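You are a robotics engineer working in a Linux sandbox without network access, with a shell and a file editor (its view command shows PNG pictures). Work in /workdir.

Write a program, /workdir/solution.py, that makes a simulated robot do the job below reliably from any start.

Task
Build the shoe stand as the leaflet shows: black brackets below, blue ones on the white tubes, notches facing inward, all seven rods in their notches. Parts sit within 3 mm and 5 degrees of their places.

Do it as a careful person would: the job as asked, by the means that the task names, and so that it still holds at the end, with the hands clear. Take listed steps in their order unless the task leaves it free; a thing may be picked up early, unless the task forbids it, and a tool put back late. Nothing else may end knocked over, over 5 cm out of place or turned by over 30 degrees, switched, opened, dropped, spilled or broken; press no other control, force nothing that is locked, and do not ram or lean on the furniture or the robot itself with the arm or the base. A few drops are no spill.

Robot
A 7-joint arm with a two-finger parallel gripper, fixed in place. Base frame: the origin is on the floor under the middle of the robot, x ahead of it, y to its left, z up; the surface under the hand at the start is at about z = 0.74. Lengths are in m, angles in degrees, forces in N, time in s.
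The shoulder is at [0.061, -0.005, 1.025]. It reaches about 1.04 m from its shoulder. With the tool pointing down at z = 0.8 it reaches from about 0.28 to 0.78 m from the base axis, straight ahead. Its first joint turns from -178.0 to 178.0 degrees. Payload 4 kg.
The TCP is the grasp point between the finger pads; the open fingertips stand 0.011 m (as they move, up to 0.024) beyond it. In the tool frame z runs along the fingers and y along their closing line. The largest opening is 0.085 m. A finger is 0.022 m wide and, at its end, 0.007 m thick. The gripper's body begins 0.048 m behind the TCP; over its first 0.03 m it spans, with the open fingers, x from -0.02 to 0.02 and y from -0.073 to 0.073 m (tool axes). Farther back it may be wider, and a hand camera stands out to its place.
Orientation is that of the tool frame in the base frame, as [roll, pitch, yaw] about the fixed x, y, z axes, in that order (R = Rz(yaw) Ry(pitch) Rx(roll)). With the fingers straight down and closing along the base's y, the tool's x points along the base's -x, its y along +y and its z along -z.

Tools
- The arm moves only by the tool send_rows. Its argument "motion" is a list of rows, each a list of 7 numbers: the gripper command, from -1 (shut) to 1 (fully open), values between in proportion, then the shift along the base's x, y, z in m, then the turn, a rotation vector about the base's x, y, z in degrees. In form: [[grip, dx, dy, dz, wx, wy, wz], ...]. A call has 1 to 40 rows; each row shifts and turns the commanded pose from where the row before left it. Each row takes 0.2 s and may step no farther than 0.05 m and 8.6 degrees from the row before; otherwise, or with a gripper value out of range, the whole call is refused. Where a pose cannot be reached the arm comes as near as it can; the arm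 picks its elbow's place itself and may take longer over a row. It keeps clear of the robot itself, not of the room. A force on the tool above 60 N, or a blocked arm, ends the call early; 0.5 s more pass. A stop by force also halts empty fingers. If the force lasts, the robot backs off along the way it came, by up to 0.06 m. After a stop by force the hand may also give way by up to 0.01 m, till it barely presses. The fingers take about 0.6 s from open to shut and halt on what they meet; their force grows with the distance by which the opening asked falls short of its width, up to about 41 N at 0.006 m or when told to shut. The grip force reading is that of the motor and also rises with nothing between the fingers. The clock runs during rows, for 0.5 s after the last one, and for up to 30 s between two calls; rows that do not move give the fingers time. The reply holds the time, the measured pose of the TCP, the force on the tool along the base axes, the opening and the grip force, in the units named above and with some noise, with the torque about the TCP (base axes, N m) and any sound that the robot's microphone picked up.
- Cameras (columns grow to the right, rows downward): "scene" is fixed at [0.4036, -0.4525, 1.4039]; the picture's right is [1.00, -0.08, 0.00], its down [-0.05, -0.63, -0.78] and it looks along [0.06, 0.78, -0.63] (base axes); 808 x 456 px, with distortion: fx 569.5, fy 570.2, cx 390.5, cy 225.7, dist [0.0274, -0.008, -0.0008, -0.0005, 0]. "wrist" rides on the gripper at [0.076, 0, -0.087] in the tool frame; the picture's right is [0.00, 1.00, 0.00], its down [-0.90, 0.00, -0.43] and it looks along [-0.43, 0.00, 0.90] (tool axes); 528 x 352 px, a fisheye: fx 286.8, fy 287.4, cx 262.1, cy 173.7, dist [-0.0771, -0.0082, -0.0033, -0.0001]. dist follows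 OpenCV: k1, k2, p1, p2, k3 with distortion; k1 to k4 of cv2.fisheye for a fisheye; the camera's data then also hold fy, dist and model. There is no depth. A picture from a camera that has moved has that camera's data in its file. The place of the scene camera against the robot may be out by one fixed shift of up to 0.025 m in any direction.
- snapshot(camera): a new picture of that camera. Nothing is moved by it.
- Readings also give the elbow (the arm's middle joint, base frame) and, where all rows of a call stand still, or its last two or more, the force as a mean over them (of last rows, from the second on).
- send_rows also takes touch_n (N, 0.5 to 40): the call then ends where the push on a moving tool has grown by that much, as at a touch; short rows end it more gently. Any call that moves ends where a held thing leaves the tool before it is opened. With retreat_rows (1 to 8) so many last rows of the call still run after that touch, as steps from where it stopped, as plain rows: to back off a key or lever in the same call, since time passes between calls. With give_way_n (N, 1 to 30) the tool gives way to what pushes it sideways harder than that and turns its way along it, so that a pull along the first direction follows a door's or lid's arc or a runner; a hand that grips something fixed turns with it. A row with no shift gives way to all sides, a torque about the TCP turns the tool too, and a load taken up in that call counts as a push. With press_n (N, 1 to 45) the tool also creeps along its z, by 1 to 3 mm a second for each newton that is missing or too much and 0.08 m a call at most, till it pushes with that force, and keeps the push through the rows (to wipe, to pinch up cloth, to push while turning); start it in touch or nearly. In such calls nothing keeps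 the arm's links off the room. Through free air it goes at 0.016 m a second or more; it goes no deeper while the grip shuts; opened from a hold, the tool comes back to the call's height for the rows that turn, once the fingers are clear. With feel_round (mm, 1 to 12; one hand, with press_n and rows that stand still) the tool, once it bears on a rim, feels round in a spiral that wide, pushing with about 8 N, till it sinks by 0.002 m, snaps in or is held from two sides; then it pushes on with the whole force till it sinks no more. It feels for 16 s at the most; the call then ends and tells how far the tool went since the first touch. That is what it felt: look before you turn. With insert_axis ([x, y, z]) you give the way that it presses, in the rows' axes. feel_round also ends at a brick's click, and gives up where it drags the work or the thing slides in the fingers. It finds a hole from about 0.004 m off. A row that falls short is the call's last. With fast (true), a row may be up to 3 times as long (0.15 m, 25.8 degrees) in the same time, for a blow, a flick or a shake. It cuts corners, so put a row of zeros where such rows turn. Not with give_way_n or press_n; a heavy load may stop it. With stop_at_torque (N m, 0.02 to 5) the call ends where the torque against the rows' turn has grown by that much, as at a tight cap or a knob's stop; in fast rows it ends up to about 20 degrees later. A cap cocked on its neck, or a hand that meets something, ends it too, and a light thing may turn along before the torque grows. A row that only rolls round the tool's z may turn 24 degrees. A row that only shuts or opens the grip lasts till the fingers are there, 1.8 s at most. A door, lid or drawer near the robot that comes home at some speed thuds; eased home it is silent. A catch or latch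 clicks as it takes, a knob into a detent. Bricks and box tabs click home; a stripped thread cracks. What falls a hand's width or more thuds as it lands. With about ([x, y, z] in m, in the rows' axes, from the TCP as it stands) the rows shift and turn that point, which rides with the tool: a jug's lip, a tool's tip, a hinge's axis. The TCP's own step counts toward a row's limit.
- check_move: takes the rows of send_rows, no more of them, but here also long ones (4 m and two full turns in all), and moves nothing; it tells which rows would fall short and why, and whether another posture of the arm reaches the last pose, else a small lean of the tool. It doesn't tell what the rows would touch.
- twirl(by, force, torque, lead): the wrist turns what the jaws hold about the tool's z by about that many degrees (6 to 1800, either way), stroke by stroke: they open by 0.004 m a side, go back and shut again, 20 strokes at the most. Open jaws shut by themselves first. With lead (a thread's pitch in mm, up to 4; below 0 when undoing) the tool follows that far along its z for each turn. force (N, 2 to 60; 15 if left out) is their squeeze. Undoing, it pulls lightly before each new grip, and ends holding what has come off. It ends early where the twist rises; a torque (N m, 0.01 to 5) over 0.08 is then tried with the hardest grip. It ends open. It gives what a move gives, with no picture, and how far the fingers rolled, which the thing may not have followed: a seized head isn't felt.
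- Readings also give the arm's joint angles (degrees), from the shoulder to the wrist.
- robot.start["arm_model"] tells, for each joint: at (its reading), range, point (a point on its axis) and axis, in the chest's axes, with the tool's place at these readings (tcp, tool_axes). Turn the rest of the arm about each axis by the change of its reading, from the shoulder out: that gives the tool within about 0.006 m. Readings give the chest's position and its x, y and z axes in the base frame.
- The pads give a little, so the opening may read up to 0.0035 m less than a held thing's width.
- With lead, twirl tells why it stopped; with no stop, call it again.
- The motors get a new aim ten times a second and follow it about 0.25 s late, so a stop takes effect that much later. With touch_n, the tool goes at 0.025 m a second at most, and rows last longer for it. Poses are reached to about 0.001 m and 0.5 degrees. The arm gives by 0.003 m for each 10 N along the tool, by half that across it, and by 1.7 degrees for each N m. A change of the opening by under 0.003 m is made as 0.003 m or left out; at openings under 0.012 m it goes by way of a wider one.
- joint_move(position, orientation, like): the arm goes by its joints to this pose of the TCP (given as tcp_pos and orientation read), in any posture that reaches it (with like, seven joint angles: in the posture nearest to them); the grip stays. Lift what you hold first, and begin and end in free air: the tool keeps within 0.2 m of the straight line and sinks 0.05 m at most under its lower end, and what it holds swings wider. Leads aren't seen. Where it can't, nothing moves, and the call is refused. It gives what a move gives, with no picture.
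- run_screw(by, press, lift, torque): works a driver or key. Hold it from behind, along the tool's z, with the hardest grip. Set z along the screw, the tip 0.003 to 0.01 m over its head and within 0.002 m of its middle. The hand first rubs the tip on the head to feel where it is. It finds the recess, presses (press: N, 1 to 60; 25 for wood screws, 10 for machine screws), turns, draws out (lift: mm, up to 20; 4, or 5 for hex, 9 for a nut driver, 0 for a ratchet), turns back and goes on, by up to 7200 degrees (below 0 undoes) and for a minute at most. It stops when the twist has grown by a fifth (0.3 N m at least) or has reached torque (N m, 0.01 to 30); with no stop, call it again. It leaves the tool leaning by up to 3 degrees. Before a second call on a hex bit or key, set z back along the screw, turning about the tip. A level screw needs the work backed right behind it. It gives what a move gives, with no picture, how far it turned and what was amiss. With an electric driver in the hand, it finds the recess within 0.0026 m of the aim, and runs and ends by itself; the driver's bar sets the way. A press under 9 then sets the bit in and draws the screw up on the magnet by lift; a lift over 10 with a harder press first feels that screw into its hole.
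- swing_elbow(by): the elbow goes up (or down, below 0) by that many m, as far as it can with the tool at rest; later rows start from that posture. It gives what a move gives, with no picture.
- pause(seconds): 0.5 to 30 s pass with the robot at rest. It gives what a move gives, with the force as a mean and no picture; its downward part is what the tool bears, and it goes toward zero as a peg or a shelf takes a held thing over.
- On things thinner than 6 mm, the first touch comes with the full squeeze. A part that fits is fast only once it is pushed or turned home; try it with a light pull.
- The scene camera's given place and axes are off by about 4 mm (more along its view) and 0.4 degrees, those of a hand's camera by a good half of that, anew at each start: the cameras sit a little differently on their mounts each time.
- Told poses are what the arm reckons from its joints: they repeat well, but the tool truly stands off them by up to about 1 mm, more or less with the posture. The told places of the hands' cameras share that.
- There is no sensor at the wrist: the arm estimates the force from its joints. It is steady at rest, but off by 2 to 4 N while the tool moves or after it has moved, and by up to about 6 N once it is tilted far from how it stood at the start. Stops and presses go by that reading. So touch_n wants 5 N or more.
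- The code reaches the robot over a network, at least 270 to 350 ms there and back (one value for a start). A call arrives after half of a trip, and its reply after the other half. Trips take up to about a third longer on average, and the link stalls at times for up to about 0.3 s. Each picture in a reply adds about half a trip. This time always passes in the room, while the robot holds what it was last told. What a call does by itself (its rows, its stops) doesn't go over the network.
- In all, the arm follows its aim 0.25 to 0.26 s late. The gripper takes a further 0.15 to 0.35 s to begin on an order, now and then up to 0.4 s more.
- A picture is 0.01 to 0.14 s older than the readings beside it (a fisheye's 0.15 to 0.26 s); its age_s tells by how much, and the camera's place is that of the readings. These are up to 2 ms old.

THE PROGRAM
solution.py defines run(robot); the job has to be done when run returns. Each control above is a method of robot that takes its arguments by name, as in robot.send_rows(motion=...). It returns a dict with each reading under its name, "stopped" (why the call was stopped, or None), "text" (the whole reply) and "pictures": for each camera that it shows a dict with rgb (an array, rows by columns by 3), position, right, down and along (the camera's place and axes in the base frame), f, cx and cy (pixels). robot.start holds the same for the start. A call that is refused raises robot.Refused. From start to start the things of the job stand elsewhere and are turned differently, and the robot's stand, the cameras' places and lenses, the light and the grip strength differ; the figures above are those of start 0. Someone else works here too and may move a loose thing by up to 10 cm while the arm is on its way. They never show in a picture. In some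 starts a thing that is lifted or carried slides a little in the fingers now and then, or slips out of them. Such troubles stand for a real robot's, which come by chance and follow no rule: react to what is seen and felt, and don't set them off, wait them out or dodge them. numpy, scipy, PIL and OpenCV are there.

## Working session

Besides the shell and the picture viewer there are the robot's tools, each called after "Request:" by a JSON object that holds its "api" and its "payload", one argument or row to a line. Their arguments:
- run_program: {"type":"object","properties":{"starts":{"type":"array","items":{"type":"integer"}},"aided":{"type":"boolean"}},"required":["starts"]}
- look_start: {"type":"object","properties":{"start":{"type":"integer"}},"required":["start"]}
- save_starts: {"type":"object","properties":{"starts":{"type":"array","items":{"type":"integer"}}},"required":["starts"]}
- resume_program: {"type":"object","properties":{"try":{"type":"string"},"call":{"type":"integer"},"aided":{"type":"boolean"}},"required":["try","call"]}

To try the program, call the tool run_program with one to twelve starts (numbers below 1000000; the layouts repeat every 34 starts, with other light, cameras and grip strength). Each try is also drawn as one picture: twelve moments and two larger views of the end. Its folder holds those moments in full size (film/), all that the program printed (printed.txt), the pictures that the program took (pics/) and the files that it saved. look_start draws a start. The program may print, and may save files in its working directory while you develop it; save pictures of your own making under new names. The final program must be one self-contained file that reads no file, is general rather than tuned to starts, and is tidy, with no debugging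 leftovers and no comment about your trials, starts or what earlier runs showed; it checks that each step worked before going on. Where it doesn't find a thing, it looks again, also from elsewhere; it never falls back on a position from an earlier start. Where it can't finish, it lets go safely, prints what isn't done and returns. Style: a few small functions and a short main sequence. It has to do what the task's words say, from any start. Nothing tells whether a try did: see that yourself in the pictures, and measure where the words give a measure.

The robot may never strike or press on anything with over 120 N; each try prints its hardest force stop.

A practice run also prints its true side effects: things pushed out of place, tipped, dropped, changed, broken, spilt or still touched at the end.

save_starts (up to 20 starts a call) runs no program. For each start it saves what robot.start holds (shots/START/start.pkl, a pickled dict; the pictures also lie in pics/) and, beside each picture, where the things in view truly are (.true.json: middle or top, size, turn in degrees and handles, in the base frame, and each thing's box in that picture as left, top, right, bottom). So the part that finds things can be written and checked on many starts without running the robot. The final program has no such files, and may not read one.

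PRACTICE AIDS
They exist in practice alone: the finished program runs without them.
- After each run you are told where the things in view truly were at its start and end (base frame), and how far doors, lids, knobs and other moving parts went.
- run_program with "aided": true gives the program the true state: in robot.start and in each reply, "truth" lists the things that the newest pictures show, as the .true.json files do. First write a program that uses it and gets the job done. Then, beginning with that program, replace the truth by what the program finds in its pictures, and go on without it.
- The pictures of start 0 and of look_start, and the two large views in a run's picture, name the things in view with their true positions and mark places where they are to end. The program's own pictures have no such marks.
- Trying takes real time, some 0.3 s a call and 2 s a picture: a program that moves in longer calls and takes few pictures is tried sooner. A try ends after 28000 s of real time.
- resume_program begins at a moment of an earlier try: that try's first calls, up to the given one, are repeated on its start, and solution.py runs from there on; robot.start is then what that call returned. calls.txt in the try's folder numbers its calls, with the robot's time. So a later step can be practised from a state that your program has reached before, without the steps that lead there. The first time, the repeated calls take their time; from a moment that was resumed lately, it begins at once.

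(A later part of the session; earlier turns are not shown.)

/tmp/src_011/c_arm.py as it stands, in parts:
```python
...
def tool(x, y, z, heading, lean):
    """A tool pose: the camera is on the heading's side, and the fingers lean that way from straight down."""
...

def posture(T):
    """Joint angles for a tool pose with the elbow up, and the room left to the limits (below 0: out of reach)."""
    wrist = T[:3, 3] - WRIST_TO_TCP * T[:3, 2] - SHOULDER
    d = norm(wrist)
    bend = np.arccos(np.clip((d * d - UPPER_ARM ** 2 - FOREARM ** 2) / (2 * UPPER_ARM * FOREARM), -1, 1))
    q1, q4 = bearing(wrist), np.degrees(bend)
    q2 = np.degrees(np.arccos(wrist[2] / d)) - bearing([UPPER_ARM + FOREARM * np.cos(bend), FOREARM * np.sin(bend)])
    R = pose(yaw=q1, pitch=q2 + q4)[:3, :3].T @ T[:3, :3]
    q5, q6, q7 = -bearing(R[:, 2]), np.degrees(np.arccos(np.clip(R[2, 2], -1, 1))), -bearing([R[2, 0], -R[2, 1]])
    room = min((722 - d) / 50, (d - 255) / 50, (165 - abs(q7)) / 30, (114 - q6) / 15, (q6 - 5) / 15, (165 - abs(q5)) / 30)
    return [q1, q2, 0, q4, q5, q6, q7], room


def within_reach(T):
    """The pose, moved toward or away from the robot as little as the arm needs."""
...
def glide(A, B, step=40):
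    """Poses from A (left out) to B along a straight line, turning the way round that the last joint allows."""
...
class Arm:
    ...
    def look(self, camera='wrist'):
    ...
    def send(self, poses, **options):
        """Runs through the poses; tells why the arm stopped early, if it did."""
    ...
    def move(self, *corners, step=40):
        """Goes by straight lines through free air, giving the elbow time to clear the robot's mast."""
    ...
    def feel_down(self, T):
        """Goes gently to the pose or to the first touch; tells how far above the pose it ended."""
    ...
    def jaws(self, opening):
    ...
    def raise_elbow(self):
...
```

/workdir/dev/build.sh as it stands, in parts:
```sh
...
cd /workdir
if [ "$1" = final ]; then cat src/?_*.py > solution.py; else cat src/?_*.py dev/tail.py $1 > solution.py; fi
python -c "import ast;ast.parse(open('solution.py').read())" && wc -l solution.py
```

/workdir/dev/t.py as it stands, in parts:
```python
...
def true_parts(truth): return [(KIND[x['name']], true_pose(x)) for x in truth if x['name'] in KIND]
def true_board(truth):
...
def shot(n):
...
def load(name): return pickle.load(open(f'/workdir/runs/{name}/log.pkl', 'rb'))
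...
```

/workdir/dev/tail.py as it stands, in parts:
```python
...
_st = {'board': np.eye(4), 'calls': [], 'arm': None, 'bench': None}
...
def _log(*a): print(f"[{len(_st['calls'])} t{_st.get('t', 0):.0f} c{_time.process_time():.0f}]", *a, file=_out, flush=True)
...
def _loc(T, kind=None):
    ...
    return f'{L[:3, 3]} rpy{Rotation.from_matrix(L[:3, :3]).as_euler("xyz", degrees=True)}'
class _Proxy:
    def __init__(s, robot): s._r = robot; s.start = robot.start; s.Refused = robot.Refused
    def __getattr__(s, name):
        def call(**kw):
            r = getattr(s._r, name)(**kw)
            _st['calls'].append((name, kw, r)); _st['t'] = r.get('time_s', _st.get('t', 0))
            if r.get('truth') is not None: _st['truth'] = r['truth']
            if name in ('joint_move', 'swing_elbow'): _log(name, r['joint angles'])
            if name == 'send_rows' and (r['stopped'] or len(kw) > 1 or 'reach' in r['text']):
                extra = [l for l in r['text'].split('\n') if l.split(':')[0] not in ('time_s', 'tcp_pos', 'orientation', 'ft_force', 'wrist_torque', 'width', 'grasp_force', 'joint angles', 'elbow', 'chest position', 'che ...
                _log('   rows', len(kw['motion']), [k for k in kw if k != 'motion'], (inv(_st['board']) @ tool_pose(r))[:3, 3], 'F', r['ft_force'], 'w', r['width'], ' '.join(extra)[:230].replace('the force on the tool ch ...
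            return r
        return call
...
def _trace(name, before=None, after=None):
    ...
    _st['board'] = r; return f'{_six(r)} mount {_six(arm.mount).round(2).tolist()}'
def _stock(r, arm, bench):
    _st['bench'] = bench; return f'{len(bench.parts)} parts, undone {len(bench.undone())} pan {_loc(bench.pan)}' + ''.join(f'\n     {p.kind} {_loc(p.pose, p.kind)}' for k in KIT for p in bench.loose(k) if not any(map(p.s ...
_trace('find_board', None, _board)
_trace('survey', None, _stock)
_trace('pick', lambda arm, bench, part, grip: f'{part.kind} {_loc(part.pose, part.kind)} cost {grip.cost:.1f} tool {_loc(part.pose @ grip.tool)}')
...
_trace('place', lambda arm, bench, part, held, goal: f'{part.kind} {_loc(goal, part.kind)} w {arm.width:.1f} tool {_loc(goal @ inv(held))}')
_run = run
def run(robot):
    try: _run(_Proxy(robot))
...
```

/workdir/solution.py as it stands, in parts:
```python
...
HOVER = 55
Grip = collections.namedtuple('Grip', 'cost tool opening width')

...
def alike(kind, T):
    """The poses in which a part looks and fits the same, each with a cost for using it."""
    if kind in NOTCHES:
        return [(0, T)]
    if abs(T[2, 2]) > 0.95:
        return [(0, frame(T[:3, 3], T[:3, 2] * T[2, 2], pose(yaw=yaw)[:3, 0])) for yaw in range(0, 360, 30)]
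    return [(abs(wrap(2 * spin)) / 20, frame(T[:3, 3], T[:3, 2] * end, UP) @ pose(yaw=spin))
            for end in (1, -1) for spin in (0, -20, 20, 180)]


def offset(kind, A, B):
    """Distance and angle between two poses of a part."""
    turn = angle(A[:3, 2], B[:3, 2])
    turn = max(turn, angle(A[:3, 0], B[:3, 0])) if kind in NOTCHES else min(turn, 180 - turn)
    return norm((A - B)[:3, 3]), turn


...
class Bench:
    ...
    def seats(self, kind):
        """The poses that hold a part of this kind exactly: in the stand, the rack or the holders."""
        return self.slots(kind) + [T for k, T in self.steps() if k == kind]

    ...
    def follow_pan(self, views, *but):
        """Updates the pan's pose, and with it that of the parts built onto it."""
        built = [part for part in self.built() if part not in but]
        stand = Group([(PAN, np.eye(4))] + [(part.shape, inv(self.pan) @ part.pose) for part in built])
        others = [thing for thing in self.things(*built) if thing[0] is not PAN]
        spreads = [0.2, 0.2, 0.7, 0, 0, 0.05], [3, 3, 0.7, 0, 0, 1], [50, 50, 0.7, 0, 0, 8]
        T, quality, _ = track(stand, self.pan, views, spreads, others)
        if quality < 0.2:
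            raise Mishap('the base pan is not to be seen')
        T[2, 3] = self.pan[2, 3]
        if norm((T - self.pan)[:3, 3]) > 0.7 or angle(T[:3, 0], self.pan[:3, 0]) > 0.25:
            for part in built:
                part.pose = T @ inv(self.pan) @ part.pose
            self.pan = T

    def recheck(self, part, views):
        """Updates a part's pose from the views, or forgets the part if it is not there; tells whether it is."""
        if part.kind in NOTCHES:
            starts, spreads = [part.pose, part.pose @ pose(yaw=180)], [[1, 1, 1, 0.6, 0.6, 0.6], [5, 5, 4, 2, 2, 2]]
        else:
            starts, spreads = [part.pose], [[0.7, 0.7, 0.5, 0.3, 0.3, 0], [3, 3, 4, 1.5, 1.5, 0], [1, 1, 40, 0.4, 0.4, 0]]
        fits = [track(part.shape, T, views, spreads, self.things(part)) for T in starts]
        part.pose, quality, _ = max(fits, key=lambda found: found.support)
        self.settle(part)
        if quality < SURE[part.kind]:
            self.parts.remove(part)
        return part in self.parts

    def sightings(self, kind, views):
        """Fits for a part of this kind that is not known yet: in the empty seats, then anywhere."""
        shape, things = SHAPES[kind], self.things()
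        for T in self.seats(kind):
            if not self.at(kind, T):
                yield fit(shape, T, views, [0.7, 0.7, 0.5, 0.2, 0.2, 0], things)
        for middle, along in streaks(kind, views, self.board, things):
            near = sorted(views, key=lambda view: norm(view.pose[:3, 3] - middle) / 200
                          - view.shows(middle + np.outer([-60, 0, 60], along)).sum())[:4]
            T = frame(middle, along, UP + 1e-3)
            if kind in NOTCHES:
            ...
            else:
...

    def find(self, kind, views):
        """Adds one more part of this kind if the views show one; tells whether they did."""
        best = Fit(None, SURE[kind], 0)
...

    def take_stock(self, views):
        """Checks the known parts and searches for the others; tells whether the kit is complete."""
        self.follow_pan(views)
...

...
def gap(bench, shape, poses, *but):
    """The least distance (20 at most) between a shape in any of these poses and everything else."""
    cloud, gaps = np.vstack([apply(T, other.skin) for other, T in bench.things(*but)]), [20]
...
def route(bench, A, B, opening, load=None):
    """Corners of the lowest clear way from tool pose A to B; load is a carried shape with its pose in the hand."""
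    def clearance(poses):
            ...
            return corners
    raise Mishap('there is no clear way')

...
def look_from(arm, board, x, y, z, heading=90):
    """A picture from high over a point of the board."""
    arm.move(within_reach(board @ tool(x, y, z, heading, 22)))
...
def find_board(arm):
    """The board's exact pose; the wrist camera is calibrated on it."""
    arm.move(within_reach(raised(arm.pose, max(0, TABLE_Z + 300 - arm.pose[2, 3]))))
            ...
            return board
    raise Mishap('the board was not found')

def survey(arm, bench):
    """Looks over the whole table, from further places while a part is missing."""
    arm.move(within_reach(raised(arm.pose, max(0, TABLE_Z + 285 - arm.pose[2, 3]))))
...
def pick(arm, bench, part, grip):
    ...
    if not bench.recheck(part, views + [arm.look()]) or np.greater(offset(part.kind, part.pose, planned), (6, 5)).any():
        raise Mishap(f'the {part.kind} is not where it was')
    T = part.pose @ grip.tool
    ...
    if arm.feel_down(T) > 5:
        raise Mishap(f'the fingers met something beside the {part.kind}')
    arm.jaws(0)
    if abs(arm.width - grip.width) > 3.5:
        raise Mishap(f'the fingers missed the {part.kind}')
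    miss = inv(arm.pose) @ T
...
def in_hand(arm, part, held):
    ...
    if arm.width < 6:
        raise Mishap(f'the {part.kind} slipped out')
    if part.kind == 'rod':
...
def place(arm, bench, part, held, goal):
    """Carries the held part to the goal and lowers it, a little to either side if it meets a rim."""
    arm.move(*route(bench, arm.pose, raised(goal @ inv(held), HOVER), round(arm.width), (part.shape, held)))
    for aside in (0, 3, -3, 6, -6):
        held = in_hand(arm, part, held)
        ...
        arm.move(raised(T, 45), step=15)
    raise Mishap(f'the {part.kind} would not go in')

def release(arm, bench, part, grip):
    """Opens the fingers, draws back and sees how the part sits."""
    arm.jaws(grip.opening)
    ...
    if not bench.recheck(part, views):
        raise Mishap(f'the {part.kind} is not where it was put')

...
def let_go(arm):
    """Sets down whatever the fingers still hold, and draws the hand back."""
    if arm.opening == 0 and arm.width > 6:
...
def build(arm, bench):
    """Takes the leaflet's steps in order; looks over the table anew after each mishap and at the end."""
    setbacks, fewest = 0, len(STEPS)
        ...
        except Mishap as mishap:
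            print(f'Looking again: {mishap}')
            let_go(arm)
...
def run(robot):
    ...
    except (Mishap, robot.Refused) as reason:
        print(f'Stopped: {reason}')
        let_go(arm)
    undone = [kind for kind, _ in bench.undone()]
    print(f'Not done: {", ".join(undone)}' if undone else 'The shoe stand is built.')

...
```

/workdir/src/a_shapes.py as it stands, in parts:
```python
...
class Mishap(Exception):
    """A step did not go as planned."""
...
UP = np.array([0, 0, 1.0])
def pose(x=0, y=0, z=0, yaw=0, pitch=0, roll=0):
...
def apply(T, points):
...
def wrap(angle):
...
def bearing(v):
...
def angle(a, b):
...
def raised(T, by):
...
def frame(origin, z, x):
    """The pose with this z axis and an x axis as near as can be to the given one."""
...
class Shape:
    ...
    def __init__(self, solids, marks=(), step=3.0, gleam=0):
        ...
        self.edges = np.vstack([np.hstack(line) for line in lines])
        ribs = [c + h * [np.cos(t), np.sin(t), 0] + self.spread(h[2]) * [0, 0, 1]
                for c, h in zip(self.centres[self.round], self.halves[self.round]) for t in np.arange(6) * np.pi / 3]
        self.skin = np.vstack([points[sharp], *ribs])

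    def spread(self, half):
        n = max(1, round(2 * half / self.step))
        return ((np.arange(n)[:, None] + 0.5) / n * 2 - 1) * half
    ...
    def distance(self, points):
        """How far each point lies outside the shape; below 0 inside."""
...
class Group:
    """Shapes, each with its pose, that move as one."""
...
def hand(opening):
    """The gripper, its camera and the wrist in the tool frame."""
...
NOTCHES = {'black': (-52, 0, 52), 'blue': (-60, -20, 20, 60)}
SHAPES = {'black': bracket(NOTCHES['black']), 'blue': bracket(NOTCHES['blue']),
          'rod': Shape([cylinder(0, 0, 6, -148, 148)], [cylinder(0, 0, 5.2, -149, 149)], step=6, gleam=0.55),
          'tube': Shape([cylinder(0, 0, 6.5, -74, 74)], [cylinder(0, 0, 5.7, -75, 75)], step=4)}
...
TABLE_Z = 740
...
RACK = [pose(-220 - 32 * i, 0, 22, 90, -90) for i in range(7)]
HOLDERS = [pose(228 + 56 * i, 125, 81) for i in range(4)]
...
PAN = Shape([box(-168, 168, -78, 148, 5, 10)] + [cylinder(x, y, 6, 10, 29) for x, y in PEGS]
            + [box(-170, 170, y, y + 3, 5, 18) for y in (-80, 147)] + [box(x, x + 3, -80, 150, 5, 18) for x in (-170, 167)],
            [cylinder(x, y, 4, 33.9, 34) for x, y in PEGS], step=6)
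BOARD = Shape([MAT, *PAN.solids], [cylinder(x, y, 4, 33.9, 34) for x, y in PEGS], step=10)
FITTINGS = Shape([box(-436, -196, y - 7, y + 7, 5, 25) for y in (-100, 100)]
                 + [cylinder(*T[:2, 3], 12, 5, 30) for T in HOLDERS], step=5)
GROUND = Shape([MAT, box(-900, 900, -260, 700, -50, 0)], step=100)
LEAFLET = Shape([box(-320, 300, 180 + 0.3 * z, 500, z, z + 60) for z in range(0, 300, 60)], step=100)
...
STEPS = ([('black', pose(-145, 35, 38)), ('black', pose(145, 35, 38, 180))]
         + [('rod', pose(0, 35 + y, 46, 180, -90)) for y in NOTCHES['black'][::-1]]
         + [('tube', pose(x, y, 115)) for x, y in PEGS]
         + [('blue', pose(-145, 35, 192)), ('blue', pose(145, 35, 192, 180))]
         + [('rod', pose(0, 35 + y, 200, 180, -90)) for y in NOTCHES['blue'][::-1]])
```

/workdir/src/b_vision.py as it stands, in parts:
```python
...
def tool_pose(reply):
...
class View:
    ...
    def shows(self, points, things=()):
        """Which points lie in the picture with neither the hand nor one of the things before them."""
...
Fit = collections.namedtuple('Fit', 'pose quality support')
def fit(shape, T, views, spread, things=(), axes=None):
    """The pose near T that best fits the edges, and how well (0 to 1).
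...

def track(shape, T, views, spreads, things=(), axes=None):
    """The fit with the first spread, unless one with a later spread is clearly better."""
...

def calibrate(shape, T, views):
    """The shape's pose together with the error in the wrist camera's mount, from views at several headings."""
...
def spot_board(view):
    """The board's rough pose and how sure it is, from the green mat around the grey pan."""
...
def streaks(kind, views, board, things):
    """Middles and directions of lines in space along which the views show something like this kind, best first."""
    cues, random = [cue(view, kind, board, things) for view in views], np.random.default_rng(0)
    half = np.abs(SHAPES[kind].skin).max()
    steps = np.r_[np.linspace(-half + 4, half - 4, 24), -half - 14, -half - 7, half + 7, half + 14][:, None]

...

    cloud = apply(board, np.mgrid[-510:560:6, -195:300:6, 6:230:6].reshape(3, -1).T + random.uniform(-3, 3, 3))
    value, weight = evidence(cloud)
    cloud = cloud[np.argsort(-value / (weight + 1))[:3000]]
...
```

```bash
cd /workdir && python - <<'E'
a=open('src/a_shapes.py').read()
a=a.replace("""        self.skin = np.vstack([points[sharp], *ribs])
""","""        self.skin = np.vstack([points[sharp], *ribs])
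        size = np.abs(self.skin).max(0)
        self.half, self.axis = size.max(), np.eye(3)[size.argmax()]
""")
open('src/a_shapes.py','w').write(a)
b=open('src/b_vision.py').read()
b=b.replace("    half = np.abs(SHAPES[kind].skin).max()\n","    half = SHAPES[kind].half\n")
b=b.replace("""    cloud = apply(board, np.mgrid[-510:560:6, -195:300:6, 6:230:6].reshape(3, -1).T + random.uniform(-3, 3, 3))
""","""    cloud = np.mgrid[-510:560:6, -195:300:6, 6:230:6].reshape(3, -1).T + random.uniform(-3, 3, 3)
    cloud = apply(board, cloud[LEAFLET.distance(cloud) > -10])
""")
open('src/b_vision.py','w').write(b)
c=open('src/c_arm.py').read()
c=c.replace('''def posture(T):''','''def by_tips(x, y, z, heading, lean):
    """The tool pose that has the fingertips' lowest corner at this point."""
    return tool(x, y, z, heading, lean) @ pose(11 * np.sign(lean), 0, -24)


def backed(T, by):
    """The tool pose drawn back as nearly upward as it can be with something between the open fingers."""
    way = UP - T[2, 1] * T[:3, 1]
    return pose(*(by * way / norm(way))) @ T


def posture(T):''')
open('src/c_arm.py','w').write(c)
E
cat > src/d_job.py <<'E'


# ---------------------------------------------------------------- the parts and how to hold them

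KIT = {'black': 2, 'blue': 2, 'rod': 7, 'tube': 4}
SURE = {'black': 0.24, 'blue': 0.24, 'rod': 0.26, 'tube': 0.22}
HOVER = 55
MAKESHIFT = 20  # grips that cost this much serve only to bring a fallen part to a rest
Grip = collections.namedtuple('Grip', 'cost tool opening width')


def bracket_grips():
    """By the beam's sides; for a fallen bracket by the end of a sleeve, or by the beam's top and bottom."""
    for side, lean, y in itertools.product((90, -90), (20, 10, 0, -10, -20, 35), (0, -30, 30)):
        yield Grip(abs(lean - 20) / 15 + abs(y) / 8, tool(0, y, 12, side, lean), 33, 21)
    for turn, flip in itertools.product((0, 180), repeat=2):
        for y, lean, (over, z) in itertools.product((-90, 90), (60, 45, 75, 30), ((0, 18), (180, 11))):
            x = min(0, 10.3 - 22 * np.cos(np.radians(lean)))
            yield Grip(MAKESHIFT + abs(lean - 60) / 15, pose(yaw=turn, pitch=over) @ by_tips(x, y, z, 0, lean) @ pose(yaw=flip), 35, 23)
        for y, lean in itertools.product((0, -30, 30, -55, 55), (0, 20)):
            yield Grip(MAKESHIFT + abs(y) / 15, pose(0, 0, 3.7, turn, 90) @ by_tips(0, y, -8, 90 + flip, lean), 37, 25)


def rod_grips():
    for lean, reach, z, opening in itertools.product((20, 0, 45, -45), (14, 10, 4.8), (0, -30, 30, -70, 70, -105, 105), (24, 18)):
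        yield Grip(abs(lean - 20) / 10 + (14 - reach) / 3 + (z / 25) ** 2 + (24 - opening) / 3,
                   pose(z=z, pitch=90) @ by_tips(0, 0, -reach, 0, lean), opening, 12)


def tube_grips():
    """From above; for a fallen tube from the side, leaning so that it can be stood up."""
    for opening in (30, 20):
        for z, lean in itertools.product((60, 45), (20, 35, 0)):
            yield Grip((60 - z) / 8 + (30 - opening) / 10 + abs(lean - 20) / 10, tool(0, 0, z, 0, lean), opening, 13)
        for z, lean, flip in itertools.product((45, 55, 20, -10), (30, 45, 18, 0), (0, 180)):
            yield Grip(MAKESHIFT + abs(z - 45) / 20 + (30 - opening) / 10 + abs(lean - 30) / 15,
                       pose(z=z, pitch=90) @ by_tips(0, 0, -5.2, 0, lean) @ pose(yaw=flip), opening, 13)


GRIPS = {kind: sorted(grips(), key=lambda grip: grip.cost) for kind, grips in
         {'black': bracket_grips, 'blue': bracket_grips, 'rod': rod_grips, 'tube': tube_grips}.items()}


def alike(kind, T):
    """The poses in which a part looks and fits the same, each with a cost for using it."""
    if kind in NOTCHES:
        return [(0, T)]
    if abs(T[2, 2]) > 0.95:
        return [(0, frame(T[:3, 3], T[:3, 2] * T[2, 2], pose(yaw=yaw)[:3, 0])) for yaw in range(0, 360, 30)]
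    return [(abs(spin) / 10, frame(T[:3, 3], T[:3, 2] * end, UP) @ pose(yaw=spin)) for end in (1, -1) for spin in (0, -20, 20, -40, 40)]


def attitudes(middle, along):
    """The ways in which a bracket may lie along a line."""
    return [frame(middle, along, UP + 1e-3) @ pose(yaw=spin) @ pose(roll=end) for spin in range(0, 360, 45) for end in (90, -90)]


def offset(kind, A, B):
    """Distance and angle between two poses of a part."""
    turn = angle(A[:3, 2], B[:3, 2])
    turn = max(turn, angle(A[:3, 0], B[:3, 0])) if kind in NOTCHES else min(turn, 180 - turn)
    return np.array([norm((A - B)[:3, 3]), turn])


class Part:
    def __init__(self, kind, T):
        self.kind, self.shape, self.pose = kind, SHAPES[kind], T

    def sits_at(self, T):
        return all(offset(self.kind, self.pose, T) < (5 if self.kind == 'tube' else 3, 3))

    def fallen(self):
        """Whether the part is tilted otherwise than it is to be in the stand."""
        tilt = angle(self.pose[:3, 2], UP)
        return {'rod': abs(tilt - 90), 'tube': min(tilt, 180 - tilt)}.get(self.kind, tilt) > 4


# ---------------------------------------------------------------- what is where

class Bench:
    """The board, the pan and the parts as they were last seen; also the sightings and grips that came to nothing."""

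    def __init__(self, board):
        self.board, self.pan, self.parts, self.mirages, self.bad_grips = board, board, [], [], []

    def things(self, *but):
        return [(FITTINGS, self.board), (PAN, self.pan)] + [(part.shape, part.pose) for part in self.parts if part not in but]

    def at(self, kind, T):
        return next((part for part in self.parts if part.kind == kind and part.sits_at(T)), None)

    def steps(self):
        return [(kind, self.pan @ T) for kind, T in STEPS]

    def undone(self):
        return [step for step in self.steps() if not self.at(*step)]

    def built(self):
        return [part for step in self.steps() if (part := self.at(*step))]

    def loose(self):
        built = self.built()
        return [part for part in self.parts if part not in built]

    def over_pan(self, shape, T):
        return np.all(abs(apply(inv(self.pan) @ T, shape.skin)[:, :2] - (0, 35)) < (170, 115), 1).any()

    def slots(self, kind):
        return [self.board @ T for T in {'rod': RACK, 'tube': HOLDERS}.get(kind, [])]

    def seats(self, kind):
        """The poses that hold a part of this kind exactly: in the stand, the rack or the holders."""
        return self.slots(kind) + [T for k, T in self.steps() if k == kind]

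    def settle(self, part):
        """Takes a part that was seen in a seat to be exactly in it, but for a rod's play along its length."""
        for seat in filter(part.sits_at, self.seats(part.kind)):
            if part.kind not in NOTCHES:
                play = (inv(seat) @ part.pose)[2, 3] * (part.kind == 'rod')
                seat = frame(seat[:3, 3] + play * seat[:3, 2], seat[:3, 2] * (seat[:3, 2] @ part.pose[:3, 2]), part.pose[:3, 0])
            part.pose = seat

    def follow_pan(self, views, *but):
        """Updates the pan's pose, and with it that of the parts built onto it."""
        built = [part for part in self.built() if part not in but]
        stand = Group([(PAN, np.eye(4))] + [(part.shape, inv(self.pan) @ part.pose) for part in built])
        others = [thing for thing in self.things(*built) if thing[0] is not PAN]
        spreads = [0.2, 0.2, 0.7, 0, 0, 0.05], [3, 3, 0.7, 0, 0, 1], [50, 50, 0.7, 0, 0, 8]
        T, quality, _ = track(stand, self.pan, views, spreads, others)
        if quality < 0.15:
            raise Mishap('the base pan is not to be seen')
        T[2, 3] = self.pan[2, 3]
        if norm((T - self.pan)[:3, 3]) > 0.7 or angle(T[:3, 0], self.pan[:3, 0]) > 0.25:
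            for part in built:
                part.pose = T @ inv(self.pan) @ part.pose
            self.pan = T

    def recheck(self, part, views):
        """Updates a part's pose from the views, or forgets the part if it is not there; tells whether it is."""
        starts = [part.pose]
        if part.kind in NOTCHES:
            starts += attitudes(*part.pose[:3, [3, 1]].T) if part.fallen() else [part.pose @ pose(yaw=180)]
            spreads = [1, 1, 1, 0.6, 0.6, 0.6], [5, 5, 4, 2, 10, 2]
        else:
            spreads = [0.7, 0.7, 0.5, 0.3, 0.3, 0], [3, 3, 4, 1.5, 1.5, 0], [1, 1, 40, 0.4, 0.4, 0], [10, 10, 4, 4, 4, 0]
        part.pose, quality, _ = best_of(track(part.shape, T, views, spreads, self.things(part)) for T in starts)
        self.settle(part)
        if quality < SURE[part.kind] * (0.7 if part in self.built() else 1):
            self.parts.remove(part)
        return part in self.parts

    def has_room(self, kind, T):
        """Whether a part could be at this pose without passing through anything."""
        shape = SHAPES[kind]
        spine = apply(T, np.outer(np.linspace(-0.8, 0.8, 30), shape.half * shape.axis))
        solid = [other.distance(apply(inv(S), spine)).min() for other, S in self.things() + [(GROUND, self.board)]]
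        return min(*solid, *LEAFLET.distance(apply(inv(self.board), T[:3, 3]))) > 1

    def sightings(self, kind, views):
        """Fits for a part of this kind that is not known yet: in the empty seats, then anywhere."""
        shape, things = SHAPES[kind], self.things()
        for T in self.seats(kind):
            if not self.at(kind, T):
                yield fit(shape, T, views, [0.7, 0.7, 0.5, 0.2, 0.2, 0], things)
        for middle, along in streaks(kind, views, self.board, things):
            near = sorted(views, key=lambda view: norm(view.pose[:3, 3] - middle) / 200
                          - view.shows(middle + np.outer([-60, 0, 60], along)).sum())[:4]
            if kind in NOTCHES:
                T = best_of(fit(shape, T, near, [5, 6, 5, 2, 12, 2], things) for T in attitudes(middle, along)).pose
                found = fit(shape, T, views, [2, 2, 2, 1, 3, 1], things)
            else:
                T = fit(shape, frame(middle, along, UP + 1e-3), near, [3, 2, 8, 1, 1.5, 0], things).pose
                found = fit(shape, T, views, [2, 1, 20, 0.5, 1, 0], things)
            if self.has_room(kind, found.pose) and not any(all(offset(kind, found.pose, T) < 8) for T in self.mirages):
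                yield found

    def find(self, kind, views):
        """Adds one more part of this kind if the views show one; tells whether they did."""
        best = Fit(None, SURE[kind], 0)
        for found in self.sightings(kind, views):
            best = max(best, found, key=lambda found: found.quality)
            if best.quality > 1.5 * SURE[kind]:
                break
        if best.pose is not None:
            self.parts.append(Part(kind, best.pose))
            self.settle(self.parts[-1])
        return best.pose is not None

    def take_stock(self, views):
        """Checks the known parts and searches for the others; tells whether the kit is complete."""
        self.follow_pan(views)
        for part in list(self.parts):
            self.recheck(part, views)
        for kind in ('rod', 'tube', 'black', 'blue'):
            while sum(part.kind == kind for part in self.parts) < KIT[kind] and self.find(kind, views):
                pass
        return len(self.parts) == len(STEPS)


# ---------------------------------------------------------------- ways and grips that keep clear

def gap(bench, shape, poses, *but):
    """The least distance (20 at most) between a shape in any of these poses and everything else."""
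    cloud, gaps = np.vstack([apply(T, other.skin) for other, T in bench.things(*but)]), [20]
    low, high = shape.skin.min(0)[:, None] - 20, shape.skin.max(0)[:, None] + 20
    for T in poses:
        points, skin = apply(inv(T), cloud).T.copy(), apply(inv(bench.board) @ T, shape.skin)
        gaps.append(shape.distance(points.T[np.all((points > low) & (points < high), 0)]).min(initial=20))
        gaps.append(LEAFLET.distance(skin[skin[:, 1] > 160]).min(initial=20))
        skin = skin[skin[:, 2] < 30]
        gaps.append(GROUND.distance(skin).min(initial=20))
        gaps.append(PAN.distance(apply(inv(bench.pan) @ bench.board, skin)).min(initial=20))
    return min(gaps)


def above(bench, shape, T, *but):
    """The parts that keep a shape at this pose from going straight up or coming straight down."""
    def overlap(other, height):
        between = inv(other.pose) @ raised(T, height)
        return -min(0, other.shape.distance(apply(between, shape.skin)).min(), shape.distance(apply(inv(between), other.shape.skin)).min())
    return [other for other in bench.parts if other not in but
            and any(overlap(other, z) > 3 + (overlap(other, 0) if z < 30 else 0) for z in range(8, 200, 8))]


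def route(bench, A, B, opening, load=None):
    """Corners of the lowest clear way from tool pose A to B; load is a carried shape with its pose in the hand."""
    def clearance(poses):
        carried = gap(bench, load[0], [raised(T @ load[1], -sag) for T in poses for sag in (0, 15)]) if load else 20
        return min(carried, gap(bench, hand(opening), poses))
    need = min(15, clearance([A, B]) - 2)
    for z in max(A[2, 3], B[2, 3]) + np.arange(0, 301, 25):
        corners = [within_reach(raised(T, z - T[2, 3])) for T in (A, B)] + [B]
        poses = [T for a, b in zip([A, *corners], corners) for T in glide(a, b, 25)]
        if min(posture(T)[1] for T in poses) > min(-0.15, posture(A)[1]) - 0.01 and clearance(poses) > need:
            return corners
    raise Mishap('there is no clear way')


def ease(bench, T, opening, part):
    """How well the hand can come down to this pose; -inf where it can't."""
    joints, room = posture(T)
    least_room = min(room, posture(raised(T, HOVER))[1])
    if least_room < 0 or T[2, 2] > -0.2 or abs(T[2, 1]) > 0.7 or gap(bench, hand(opening), [T], part) < -1:
        return -np.inf
    clearance = gap(bench, hand(opening), [backed(T, by) for by in (0, 12, 25, 40, 55, 80, 110)], part)
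    failures = sum(all(offset('black', T, bad) < 10) for bad in bench.bad_grips)
    comfort = 3 * min(least_room, 0.7) + 0.1 * room - abs(joints[6]) / 100
    return -np.inf if clearance < -1 else min(clearance, 2.5) + comfort - 3 * failures


def plan(bench, part, goals, limit):
    """The best grip under a cost limit that serves both where the part is and at one of the goals; or None.

    It comes with the part's pose at either end."""
    def hold(grip, places):
        return max(((ease(bench, S @ grip.tool, grip.opening, part) - cost - rank / 20, S) for rank, T in enumerate(places)
                    for cost, S in alike(part.kind, T)), key=lambda option: option[0], default=(-np.inf, None))
    best, choice = -np.inf, None
    for grip in [] if above(bench, part.shape, part.pose, part) else GRIPS[part.kind]:
        if grip.cost >= limit or 5 - grip.cost < best:
            break
        here, start = hold(grip, [part.pose])
        if (here + 5) / 2 - grip.cost > best:
            there, goal = hold(grip, goals)
            if (here + there) / 2 - grip.cost > best:
                best, choice = (here + there) / 2 - grip.cost, (grip, start, goal)
    return choice


def rests(bench, part):
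    """Lists of free places to set a part down, nearest first: ready for the stand, then lying in the open."""
    def free(poses, room):
        poses = [T for T in poses if not bench.over_pan(part.shape, T) and gap(bench, part.shape, [raised(T, 20)], part) > room
                 and np.all(abs(apply(inv(bench.board) @ T, part.shape.skin))[:, :2] < (443, 163))]
        return sorted(poses, key=lambda T: offset(part.kind, part.pose, T)[0])
    spots = [bench.board @ pose(x, y, 6, yaw) for x in (-80, 70, 220, 275, 330, 385) for y in (-125, -55) for yaw in range(0, 360, 45)]
    if part.kind in NOTCHES:
        yield free([T @ pose(z=28) for T in spots], 19)
        lying = [T @ pose(z=11.7, pitch=side) for T in spots for side in (90, -90)]
    else:
        yield free([T for T in bench.slots(part.kind) if not above(bench, part.shape, raised(T, -14), part)], -np.inf)
        lying = [T @ pose(z=6.5, roll=90) for T in spots if part.kind == 'tube']
    yield [T for T in free(lying, 19)[:40] if offset(part.kind, part.pose, T)[0] > 20]


# ---------------------------------------------------------------- the work

def look_from(arm, board, x, y, z, heading=90):
    """A picture from high over a point of the board."""
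    arm.move(within_reach(board @ tool(x, y, z, heading, 22)))
    arm.raise_elbow()
    return arm.look()


def find_board(arm):
    """The board's exact pose; the wrist camera is calibrated on it."""
    arm.move(within_reach(raised(arm.pose, max(0, TABLE_Z + 300 - arm.pose[2, 3]))))
    for azimuth in (None, 0, 40, -40, 20, -20):
        view = arm.look('scene') if azimuth is None else look_from(arm, pose(z=TABLE_Z, yaw=azimuth), 430, 0, 320, 0)
        board, quality, _ = fit(BOARD, spot_board(view)[0], [view], [10, 10, 8, 0.3, 0.3, 1.5])
        if quality < 0.22:
            continue
        views = [look_from(arm, pose(*board[:2, 3], TABLE_Z, bearing(board[:, 0])), 0, 0, 300)]
        board, quality, _ = fit(BOARD, spot_board(views[0])[0], views, [6, 6, 1, 0, 0, 1.5])
        if quality > 0.25:
            board = pose(*board[:2, 3], TABLE_Z, bearing(board[:, 0]))
            spots = (0, 30, 215, 0), (260, -10, 250, 70), (0, 0, 215, 90), (0, 30, 215, 180), (-270, -50, 250, 110)
            board, arm.mount = calibrate(BOARD, board, views + [look_from(arm, board, *spot) for spot in spots])
            return board
    raise Mishap('the board was not found')


def survey(arm, bench):
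    """Looks over the whole table, from further places while a part is missing."""
    arm.move(within_reach(raised(arm.pose, max(0, TABLE_Z + 285 - arm.pose[2, 3]))))
    arm.jaws(85)
    views = []
    for spots in (((-290, -50), (-140, -120), (0, -20), (170, -130), (280, -10), (370, -110)),
                  ((450, 20), (180, 60), (0, -150), (-180, 50), (-450, -120))):
        views += [look_from(arm, bench.board, x, y, 285, 90 - x / 12) for x, y in spots]
        if bench.take_stock(views):
            return


def approach(arm, bench, part, grip):
    """Comes over the part, looking at it twice on the way down; tells whether it lies as was thought."""
    arm.opening, planned = grip.opening, part.pose
    arm.move(*route(bench, arm.pose, within_reach(backed(planned @ grip.tool, 120)), round(max(arm.opening, arm.width))))
    arm.raise_elbow()
    views = [arm.look()]
    arm.move(backed(planned @ grip.tool, HOVER))
    if not bench.recheck(part, views + [arm.look()]):
        bench.mirages.append(planned)
        raise Mishap(f'the {part.kind} is not where it was')
    return all(offset(part.kind, part.pose, planned) < (6, 5))


def pick(arm, bench, part, grip):
    """Grips the part and lifts it; returns its pose in the hand."""
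    T = part.pose @ grip.tool
    arm.move(backed(T, HOVER - 10))
    bench.parts.remove(part)
    bench.bad_grips.append(T)
    if arm.feel_down(T) > 5:
        raise Mishap(f'the fingers met something beside the {part.kind}')
    arm.jaws(0)
    if abs(arm.width - grip.width) > 3.5:
        raise Mishap(f'the fingers missed the {part.kind}')
    bench.bad_grips.pop()
    miss = inv(arm.pose) @ T
    held = pose(miss[0, 3], 0, miss[2, 3], pitch=np.degrees(miss[0, 2])) @ inv(grip.tool)  # the pads square up the rest
    arm.move(raised(arm.pose, HOVER), step=15)
    return held


def in_hand(arm, part, held):
    """The part's pose in the hand, in case it has slid; only a bracket's shows well enough."""
    if arm.width < 6:
        raise Mishap(f'the {part.kind} slipped out')
    if part.kind not in NOTCHES:
        return held
    axes = frame(arm.pose[:3, 3], UP, np.cross(UP, arm.pose[:3, 1]))
    spreads = [0.5, 0.2, 0.5, 0.1, 0.2, 0.1], [1.5, 0.2, 6, 0.1, 3, 0.1], [3, 0.2, 15, 0.1, 8, 0.1]
    T, quality, _ = track(part.shape, arm.pose @ held, [arm.look()], spreads, axes=axes)
    return inv(arm.pose) @ T if quality > SURE[part.kind] else held


def place(arm, bench, part, held, goal):
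    """Carries the held part to the goal and lowers it, a little to either side if it meets a rim.

    A part that has slid down in the fingers stops early too, but by less than a rim is high."""
    arm.move(*route(bench, arm.pose, raised(goal @ inv(held), HOVER), round(arm.width), (part.shape, held)))
    rim = 12 if part.kind == 'rod' else 20
    for aside in (0, 4, -4, 0, 8, -8):
        held = in_hand(arm, part, held)
        T = goal @ inv(held)
        T = pose(*(aside * frame(T[:3, 3], UP, T[:3, 1])[:3, 1])) @ T
        arm.move(raised(T, max(HOVER, arm.pose[2, 3] - T[2, 3])))
        short = arm.feel_down(raised(T, -15)) - 15
        if arm.width < 6:
            raise Mishap(f'the {part.kind} slipped out')
        if -12 < short < rim:
            part.pose = goal
            return
        rim = max(rim, short - 15)
        arm.move(raised(T, max(HOVER, short + 35)), step=15)
        if short < 0:
            break
    raise Mishap(f'the {part.kind} would not go in')


def release(arm, bench, part, grip):
    """Opens the fingers, draws back and sees how the part sits."""
    arm.jaws(grip.opening)
    bench.parts.append(part)
    arm.move(backed(arm.pose, HOVER), step=20)
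    views = [arm.look()]
    arm.move(within_reach(raised(arm.pose, 120 - HOVER)))
    views.append(arm.look())
    if bench.over_pan(part.shape, part.pose):
        bench.follow_pan(views, part)
    if not bench.recheck(part, views):
        raise Mishap(f'the {part.kind} is not where it was put')


def transfer(arm, bench, part, goals, limit=np.inf):
    """Moves a part to one of the goals, or back to where it was; tells whether there was a grip to try it with."""
    choice = plan(bench, part, goals, limit)
    if not choice:
        return False
    grip, part.pose, goal = choice
    if approach(arm, bench, part, grip):
        held = pick(arm, bench, part, grip)
        try:
            place(arm, bench, part, held, goal)
        except Mishap:
            if arm.width > 6:
                place(arm, bench, part, held, part.pose)
                release(arm, bench, part, grip)
            raise
        release(arm, bench, part, grip)
    return True


def tidy(arm, bench, parts):
    """Brings one of these parts to a rest; if none can be taken, then a part that hems the first one in."""
    def nearness(other):
        skin = apply(other.pose, other.shape.skin) - parts[0].pose[:3, 3]
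        return norm(np.minimum(skin, (np.inf, np.inf, 0)), axis=1).min()
    near = sorted((other for other in bench.parts if other not in parts and nearness(other) < 160), key=nearness)
    if not any(transfer(arm, bench, part, places) for part in parts + near for places in rests(bench, part)):
        raise Mishap(f'the {parts[0].kind} cannot be taken')


def advance(arm, bench):
    """Does the next step, or first clears away a part that has fallen or is in the way."""
    kind, goal = bench.undone()[0]
    astray = [part for part in bench.loose() if part.fallen() or bench.over_pan(part.shape, part.pose)]
    astray += [part for part in above(bench, SHAPES[kind], goal) if part not in astray]
    ready = sorted((part for part in bench.loose() if part.kind == kind), key=lambda part: (
        any(map(part.sits_at, bench.slots(kind))), offset(kind, part.pose, goal) @ (1, kind in NOTCHES)))
    if not astray and not ready:
        raise Mishap(f'a {kind} is missing')
    if astray or not any(transfer(arm, bench, part, [goal], MAKESHIFT) for part in ready):
        tidy(arm, bench, astray or ready)


def let_go(arm):
    """Sets down whatever the fingers still hold, and draws the hand back."""
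    if arm.opening == 0 and arm.width > 6:
        arm.feel_down(raised(arm.pose, TABLE_Z + 25 - arm.pose[2, 3]))
    if arm.opening == 0:
        arm.jaws(arm.width + 12)
    arm.send(glide(arm.pose, backed(arm.pose, HOVER), 20))


def build(arm, bench):
    """Takes the leaflet's steps in order; looks over the table anew after each mishap and at the end."""
    setbacks, fewest = 0, len(STEPS)
    while setbacks < 8:
        try:
            survey(arm, bench)
            if not bench.undone():
                return
            for _ in range(len(STEPS) + 5):
                if bench.undone():
                    advance(arm, bench)
        except Mishap as mishap:
            print(f'Looking again: {mishap}')
            let_go(arm)
        setbacks = 0 if len(bench.undone()) < fewest else setbacks + 1
        fewest = min(fewest, len(bench.undone()))


def run(robot):
    arm, bench = Arm(robot), Bench(np.eye(4))
    try:
        bench = Bench(find_board(arm))
        build(arm, bench)
    except (Mishap, robot.Refused) as reason:
        print(f'Stopped: {reason}')
        let_go(arm)
    undone = [kind for kind, _ in bench.undone()]
    print(f'Not done: {", ".join(undone)}' if undone else 'The shoe stand is built.')
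E
python - <<'E'
b=open('/workdir/src/b_vision.py').read()
old=b[b.index("def track("):b.index("def calibrate(")]
new='''def best_of(fits):
    return max(fits, key=lambda found: found.support)


'''+old
b=b.replace(old,new)
open('/workdir/src/b_vision.py','w').write(b)
E
```

```text
(no output)
```

```bash
cd /workdir && python - <<'E'
a=open('src/a_shapes.py').read()
old=a[a.index("        ribs = [c + h *"):a.index("        self.skin = np.vstack")]
new='''        ring = [[0, 0, 0]] + [[np.cos(t), np.sin(t), 0] for t in np.arange(6) * np.pi / 3]
        ribs = [c + h * out + self.spread(h[2]) * UP for c, h in zip(self.centres[self.round], self.halves[self.round]) for out in ring]
'''
a=a.replace(old,new)
open('src/a_shapes.py','w').write(a)
t=open('dev/tail.py').read()
old=t[t.index("def _stock("):t.index("_trace('find_board'")]
new='''_NAMES = {'lower bracket': 'black', 'upper bracket': 'blue', 'shelf rod': 'rod', 'upright tube': 'tube'}
def _truths(since):
    seen = {}
    for name, kw, r in _st['calls'][since:]:
        for x in (r.get('truth') or []) if name == 'snapshot' else []:
            if x['name'] in _NAMES: seen[(x['name'], *np.round(x['centre'], 3))] = x
    return [(_NAMES[x['name']], np.multiply(x['centre'], 1000), x) for x in seen.values()]
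def _tr(c, x): return f"true {apply(inv(_st['board']), c)[0]} yaw {wrap(x['yaw'] - bearing(_st['board'][:, 0])):.0f} tilt {x['tilt']}"
def _stock(r, arm, bench):
    _st['bench'] = bench; out = f'{len(bench.parts)} parts, undone {len(bench.undone())} pan {_loc(bench.pan)}'
    truths = _truths(_st['survey0'])
    for p in bench.parts:
        near = min([t for t in truths if t[0] == p.kind], key=lambda t: norm(t[1] - p.pose[:3, 3]), default=None)
        off = near and norm(near[1] - p.pose[:3, 3]) > 4
        if off or p in bench.loose() and (p.fallen() or bench.over_pan(p.shape, p.pose)):
            out += f"\\n     {'OFF' if off else 'stray'} {p.kind} {_loc(p.pose, p.kind)} {_tr(*near[1:]) if near else ''}"
    for k, c, x in truths:
        if not any(p.kind == k and norm(c - p.pose[:3, 3]) < 25 for p in bench.parts): out += f'\\n     MISSED {k} {_tr(c, x)}'
    return out
def _s0(arm, bench):
    _st['survey0'] = len(_st['calls']); return ''
'''
t=t.replace(old,new).replace("_trace('survey', None, _stock)","_trace('survey', _s0, _stock)")
t=t.replace('''            r = getattr(s._r, name)(**kw)
''','''            r = _drop(s._r, kw) if name == 'send_rows' else getattr(s._r, name)(**kw)
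''')
t=t.replace('''class _Proxy:''','''DROP = 0
_rng = np.random.default_rng()
def _drop(robot, kw):
    """dev only: lets the held thing fall at a random row of its carry"""
    rows = kw['motion']
    if rows[0][0] > -0.99 or len(rows) == 1 and not any(np.abs(rows[0][1:]) > 1e-3):
        _st['fuse'] = int(_rng.integers(1, 26)) if _rng.random() < DROP else 10 ** 6
    elif len(kw) == 1 and _st.get('width', 0) > 0.006:
        if _st['fuse'] < len(rows):
            k, _st['fuse'] = _st['fuse'], 10 ** 6
            robot.send_rows(motion=rows[:k] + [[(_st['width'] * 1000 + 7) / 42.5 - 1] + r[1:] for r in rows[k:k + 3]])
            r = robot.send_rows(motion=[[-1, 0, 0, 0, 0, 0, 0]])
            _log('DROP at', _loc(tool_pose(r))); _st['width'] = r['width']
            r['stopped'] = 'the held thing left the tool (dev)'
            return r
        _st['fuse'] -= len(rows)
    r = robot.send_rows(**kw); _st['width'] = r['width']
    return r
class _Proxy:''')
t=t.replace("_run = run\n","_trace('tidy', lambda arm, bench, parts: [p.kind for p in parts])\n_run = run\n")
open('dev/tail.py','w').write(t)
E
cat > dev/t7.py <<'E'
from t import *
# planning only, on true layouts; optional stray
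def sim_transfer(arm, bench, part, goals, limit=np.inf):
    ch = plan(bench, part, goals, limit)
    if not ch: return False
    grip, part.pose, goal = ch
    A, Z = part.pose @ grip.tool, goal @ grip.tool; B = bench.board; z = 0
    try:
        route(bench, arm['cur'], within_reach(backed(A, 120)), grip.opening)
        bench.parts.remove(part)
        z = route(bench, raised(A, 55), raised(Z, 55), grip.width, (part.shape, inv(grip.tool)))[0][2, 3] - 740
    except Mishap: arm['out'].append('NOROUTE')
    if part not in bench.parts: bench.parts.append(part)
    h = lambda T: f"{round(bearing((inv(B) @ T)[:, 0]))}/{round(angle(T[:3, 2], -UP))}"
    arm['out'].append(f"{part.kind[:3]} c{grip.cost:.1f}" + (f" {h(A)}>{h(Z)} z{z:.0f}" if arm.get('v') else '') + (f" to {(inv(B) @ goal)[:3, 3].round()}" if limit > 100 else ''))
    part.pose = goal; arm['cur'] = within_reach(raised(Z, 120))
    return True
core.transfer = sim_transfer
def layout(n):
    s, tr = shot(n); B = true_board(tr); bench = Bench(B)
    bench.parts = [Part(k, T) for k, T in true_parts(tr) if k in NOTCHES] + [Part('rod', B @ T) for T in RACK] + [Part('tube', B @ T) for T in HOLDERS]
    return bench
def play(bench, v=False, upto=0):
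    arm = {'cur': bench.board @ tool(300, -110, 285, 70, 22), 'out': [], 'v': v}; t = time.time()
    try:
        for _ in range(30):
            if len(bench.undone()) > upto: advance(arm, bench)
    except Mishap as e: arm['out'].append(f'MISHAP {e}')
    return f"{time.time() - t:.0f}s " + ' | '.join(arm['out'])
if __name__ == '__main__':
    for n in map(int, sys.argv[1:]): print(n, play(layout(n), True))
E
cd dev && python t7.py 0 3 16
```

```text
0 3s bla c0.0 90/20>90/20 z105 | bla c0.0 90/20>90/20 z105 | rod c0.0 90/20>0/20 z138 | rod c0.0 90/20>0/20 z138 | rod c0.0 90/20>0/20 z138 | tub c0.0 75/20>105/20 z230 | tub c0.0 75/20>105/20 z230 | tub c0.0 45/20>75/20 z230 | tub c0.0 45/20>75/20 z230 | blu c0.0 90/20>90/20 z259 | blu c0.0 90/20>90/20 z259 | rod c0.0 90/20>0/20 z292 | rod c0.0 90/20>0/20 z292 | rod c0.0 90/20>0/20 z292 | rod c0.0 90/20>0/20 z292
3 3s bla c0.0 90/20>90/20 z105 | bla c0.0 90/20>90/20 z105 | rod c0.0 90/20>0/20 z138 | rod c0.0 90/20>0/20 z138 | rod c0.0 90/20>0/20 z138 | tub c0.0 75/20>105/20 z230 | tub c0.0 75/20>105/20 z230 | tub c0.0 45/20>75/20 z230 | tub c0.0 45/20>75/20 z230 | blu c0.0 90/20>90/20 z259 | blu c2.0 -88/10>90/10 z284 | rod c0.0 90/20>0/20 z292 | rod c0.0 90/20>0/20 z292 | rod c0.0 90/20>0/20 z292 | rod c0.0 90/20>0/20 z292
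16 3s bla c0.0 90/20>90/20 z105 | bla c0.0 90/20>90/20 z105 | rod c0.0 90/20>180/20 z138 | rod c0.0 90/20>180/20 z113 | rod c0.0 90/20>180/20 z113 | tub c0.0 75/20>105/20 z230 | tub c0.0 75/20>105/20 z230 | tub c0.0 75/20>75/20 z230 | tub c0.0 45/20>75/20 z230 | blu c0.0 90/20>90/20 z259 | blu c0.0 90/20>90/20 z259 | rod c0.0 90/20>180/20 z292 | rod c0.0 90/20>180/20 z267 | rod c0.0 90/20>180/20 z267 | rod c0.0 90/20>180/20 z267
```

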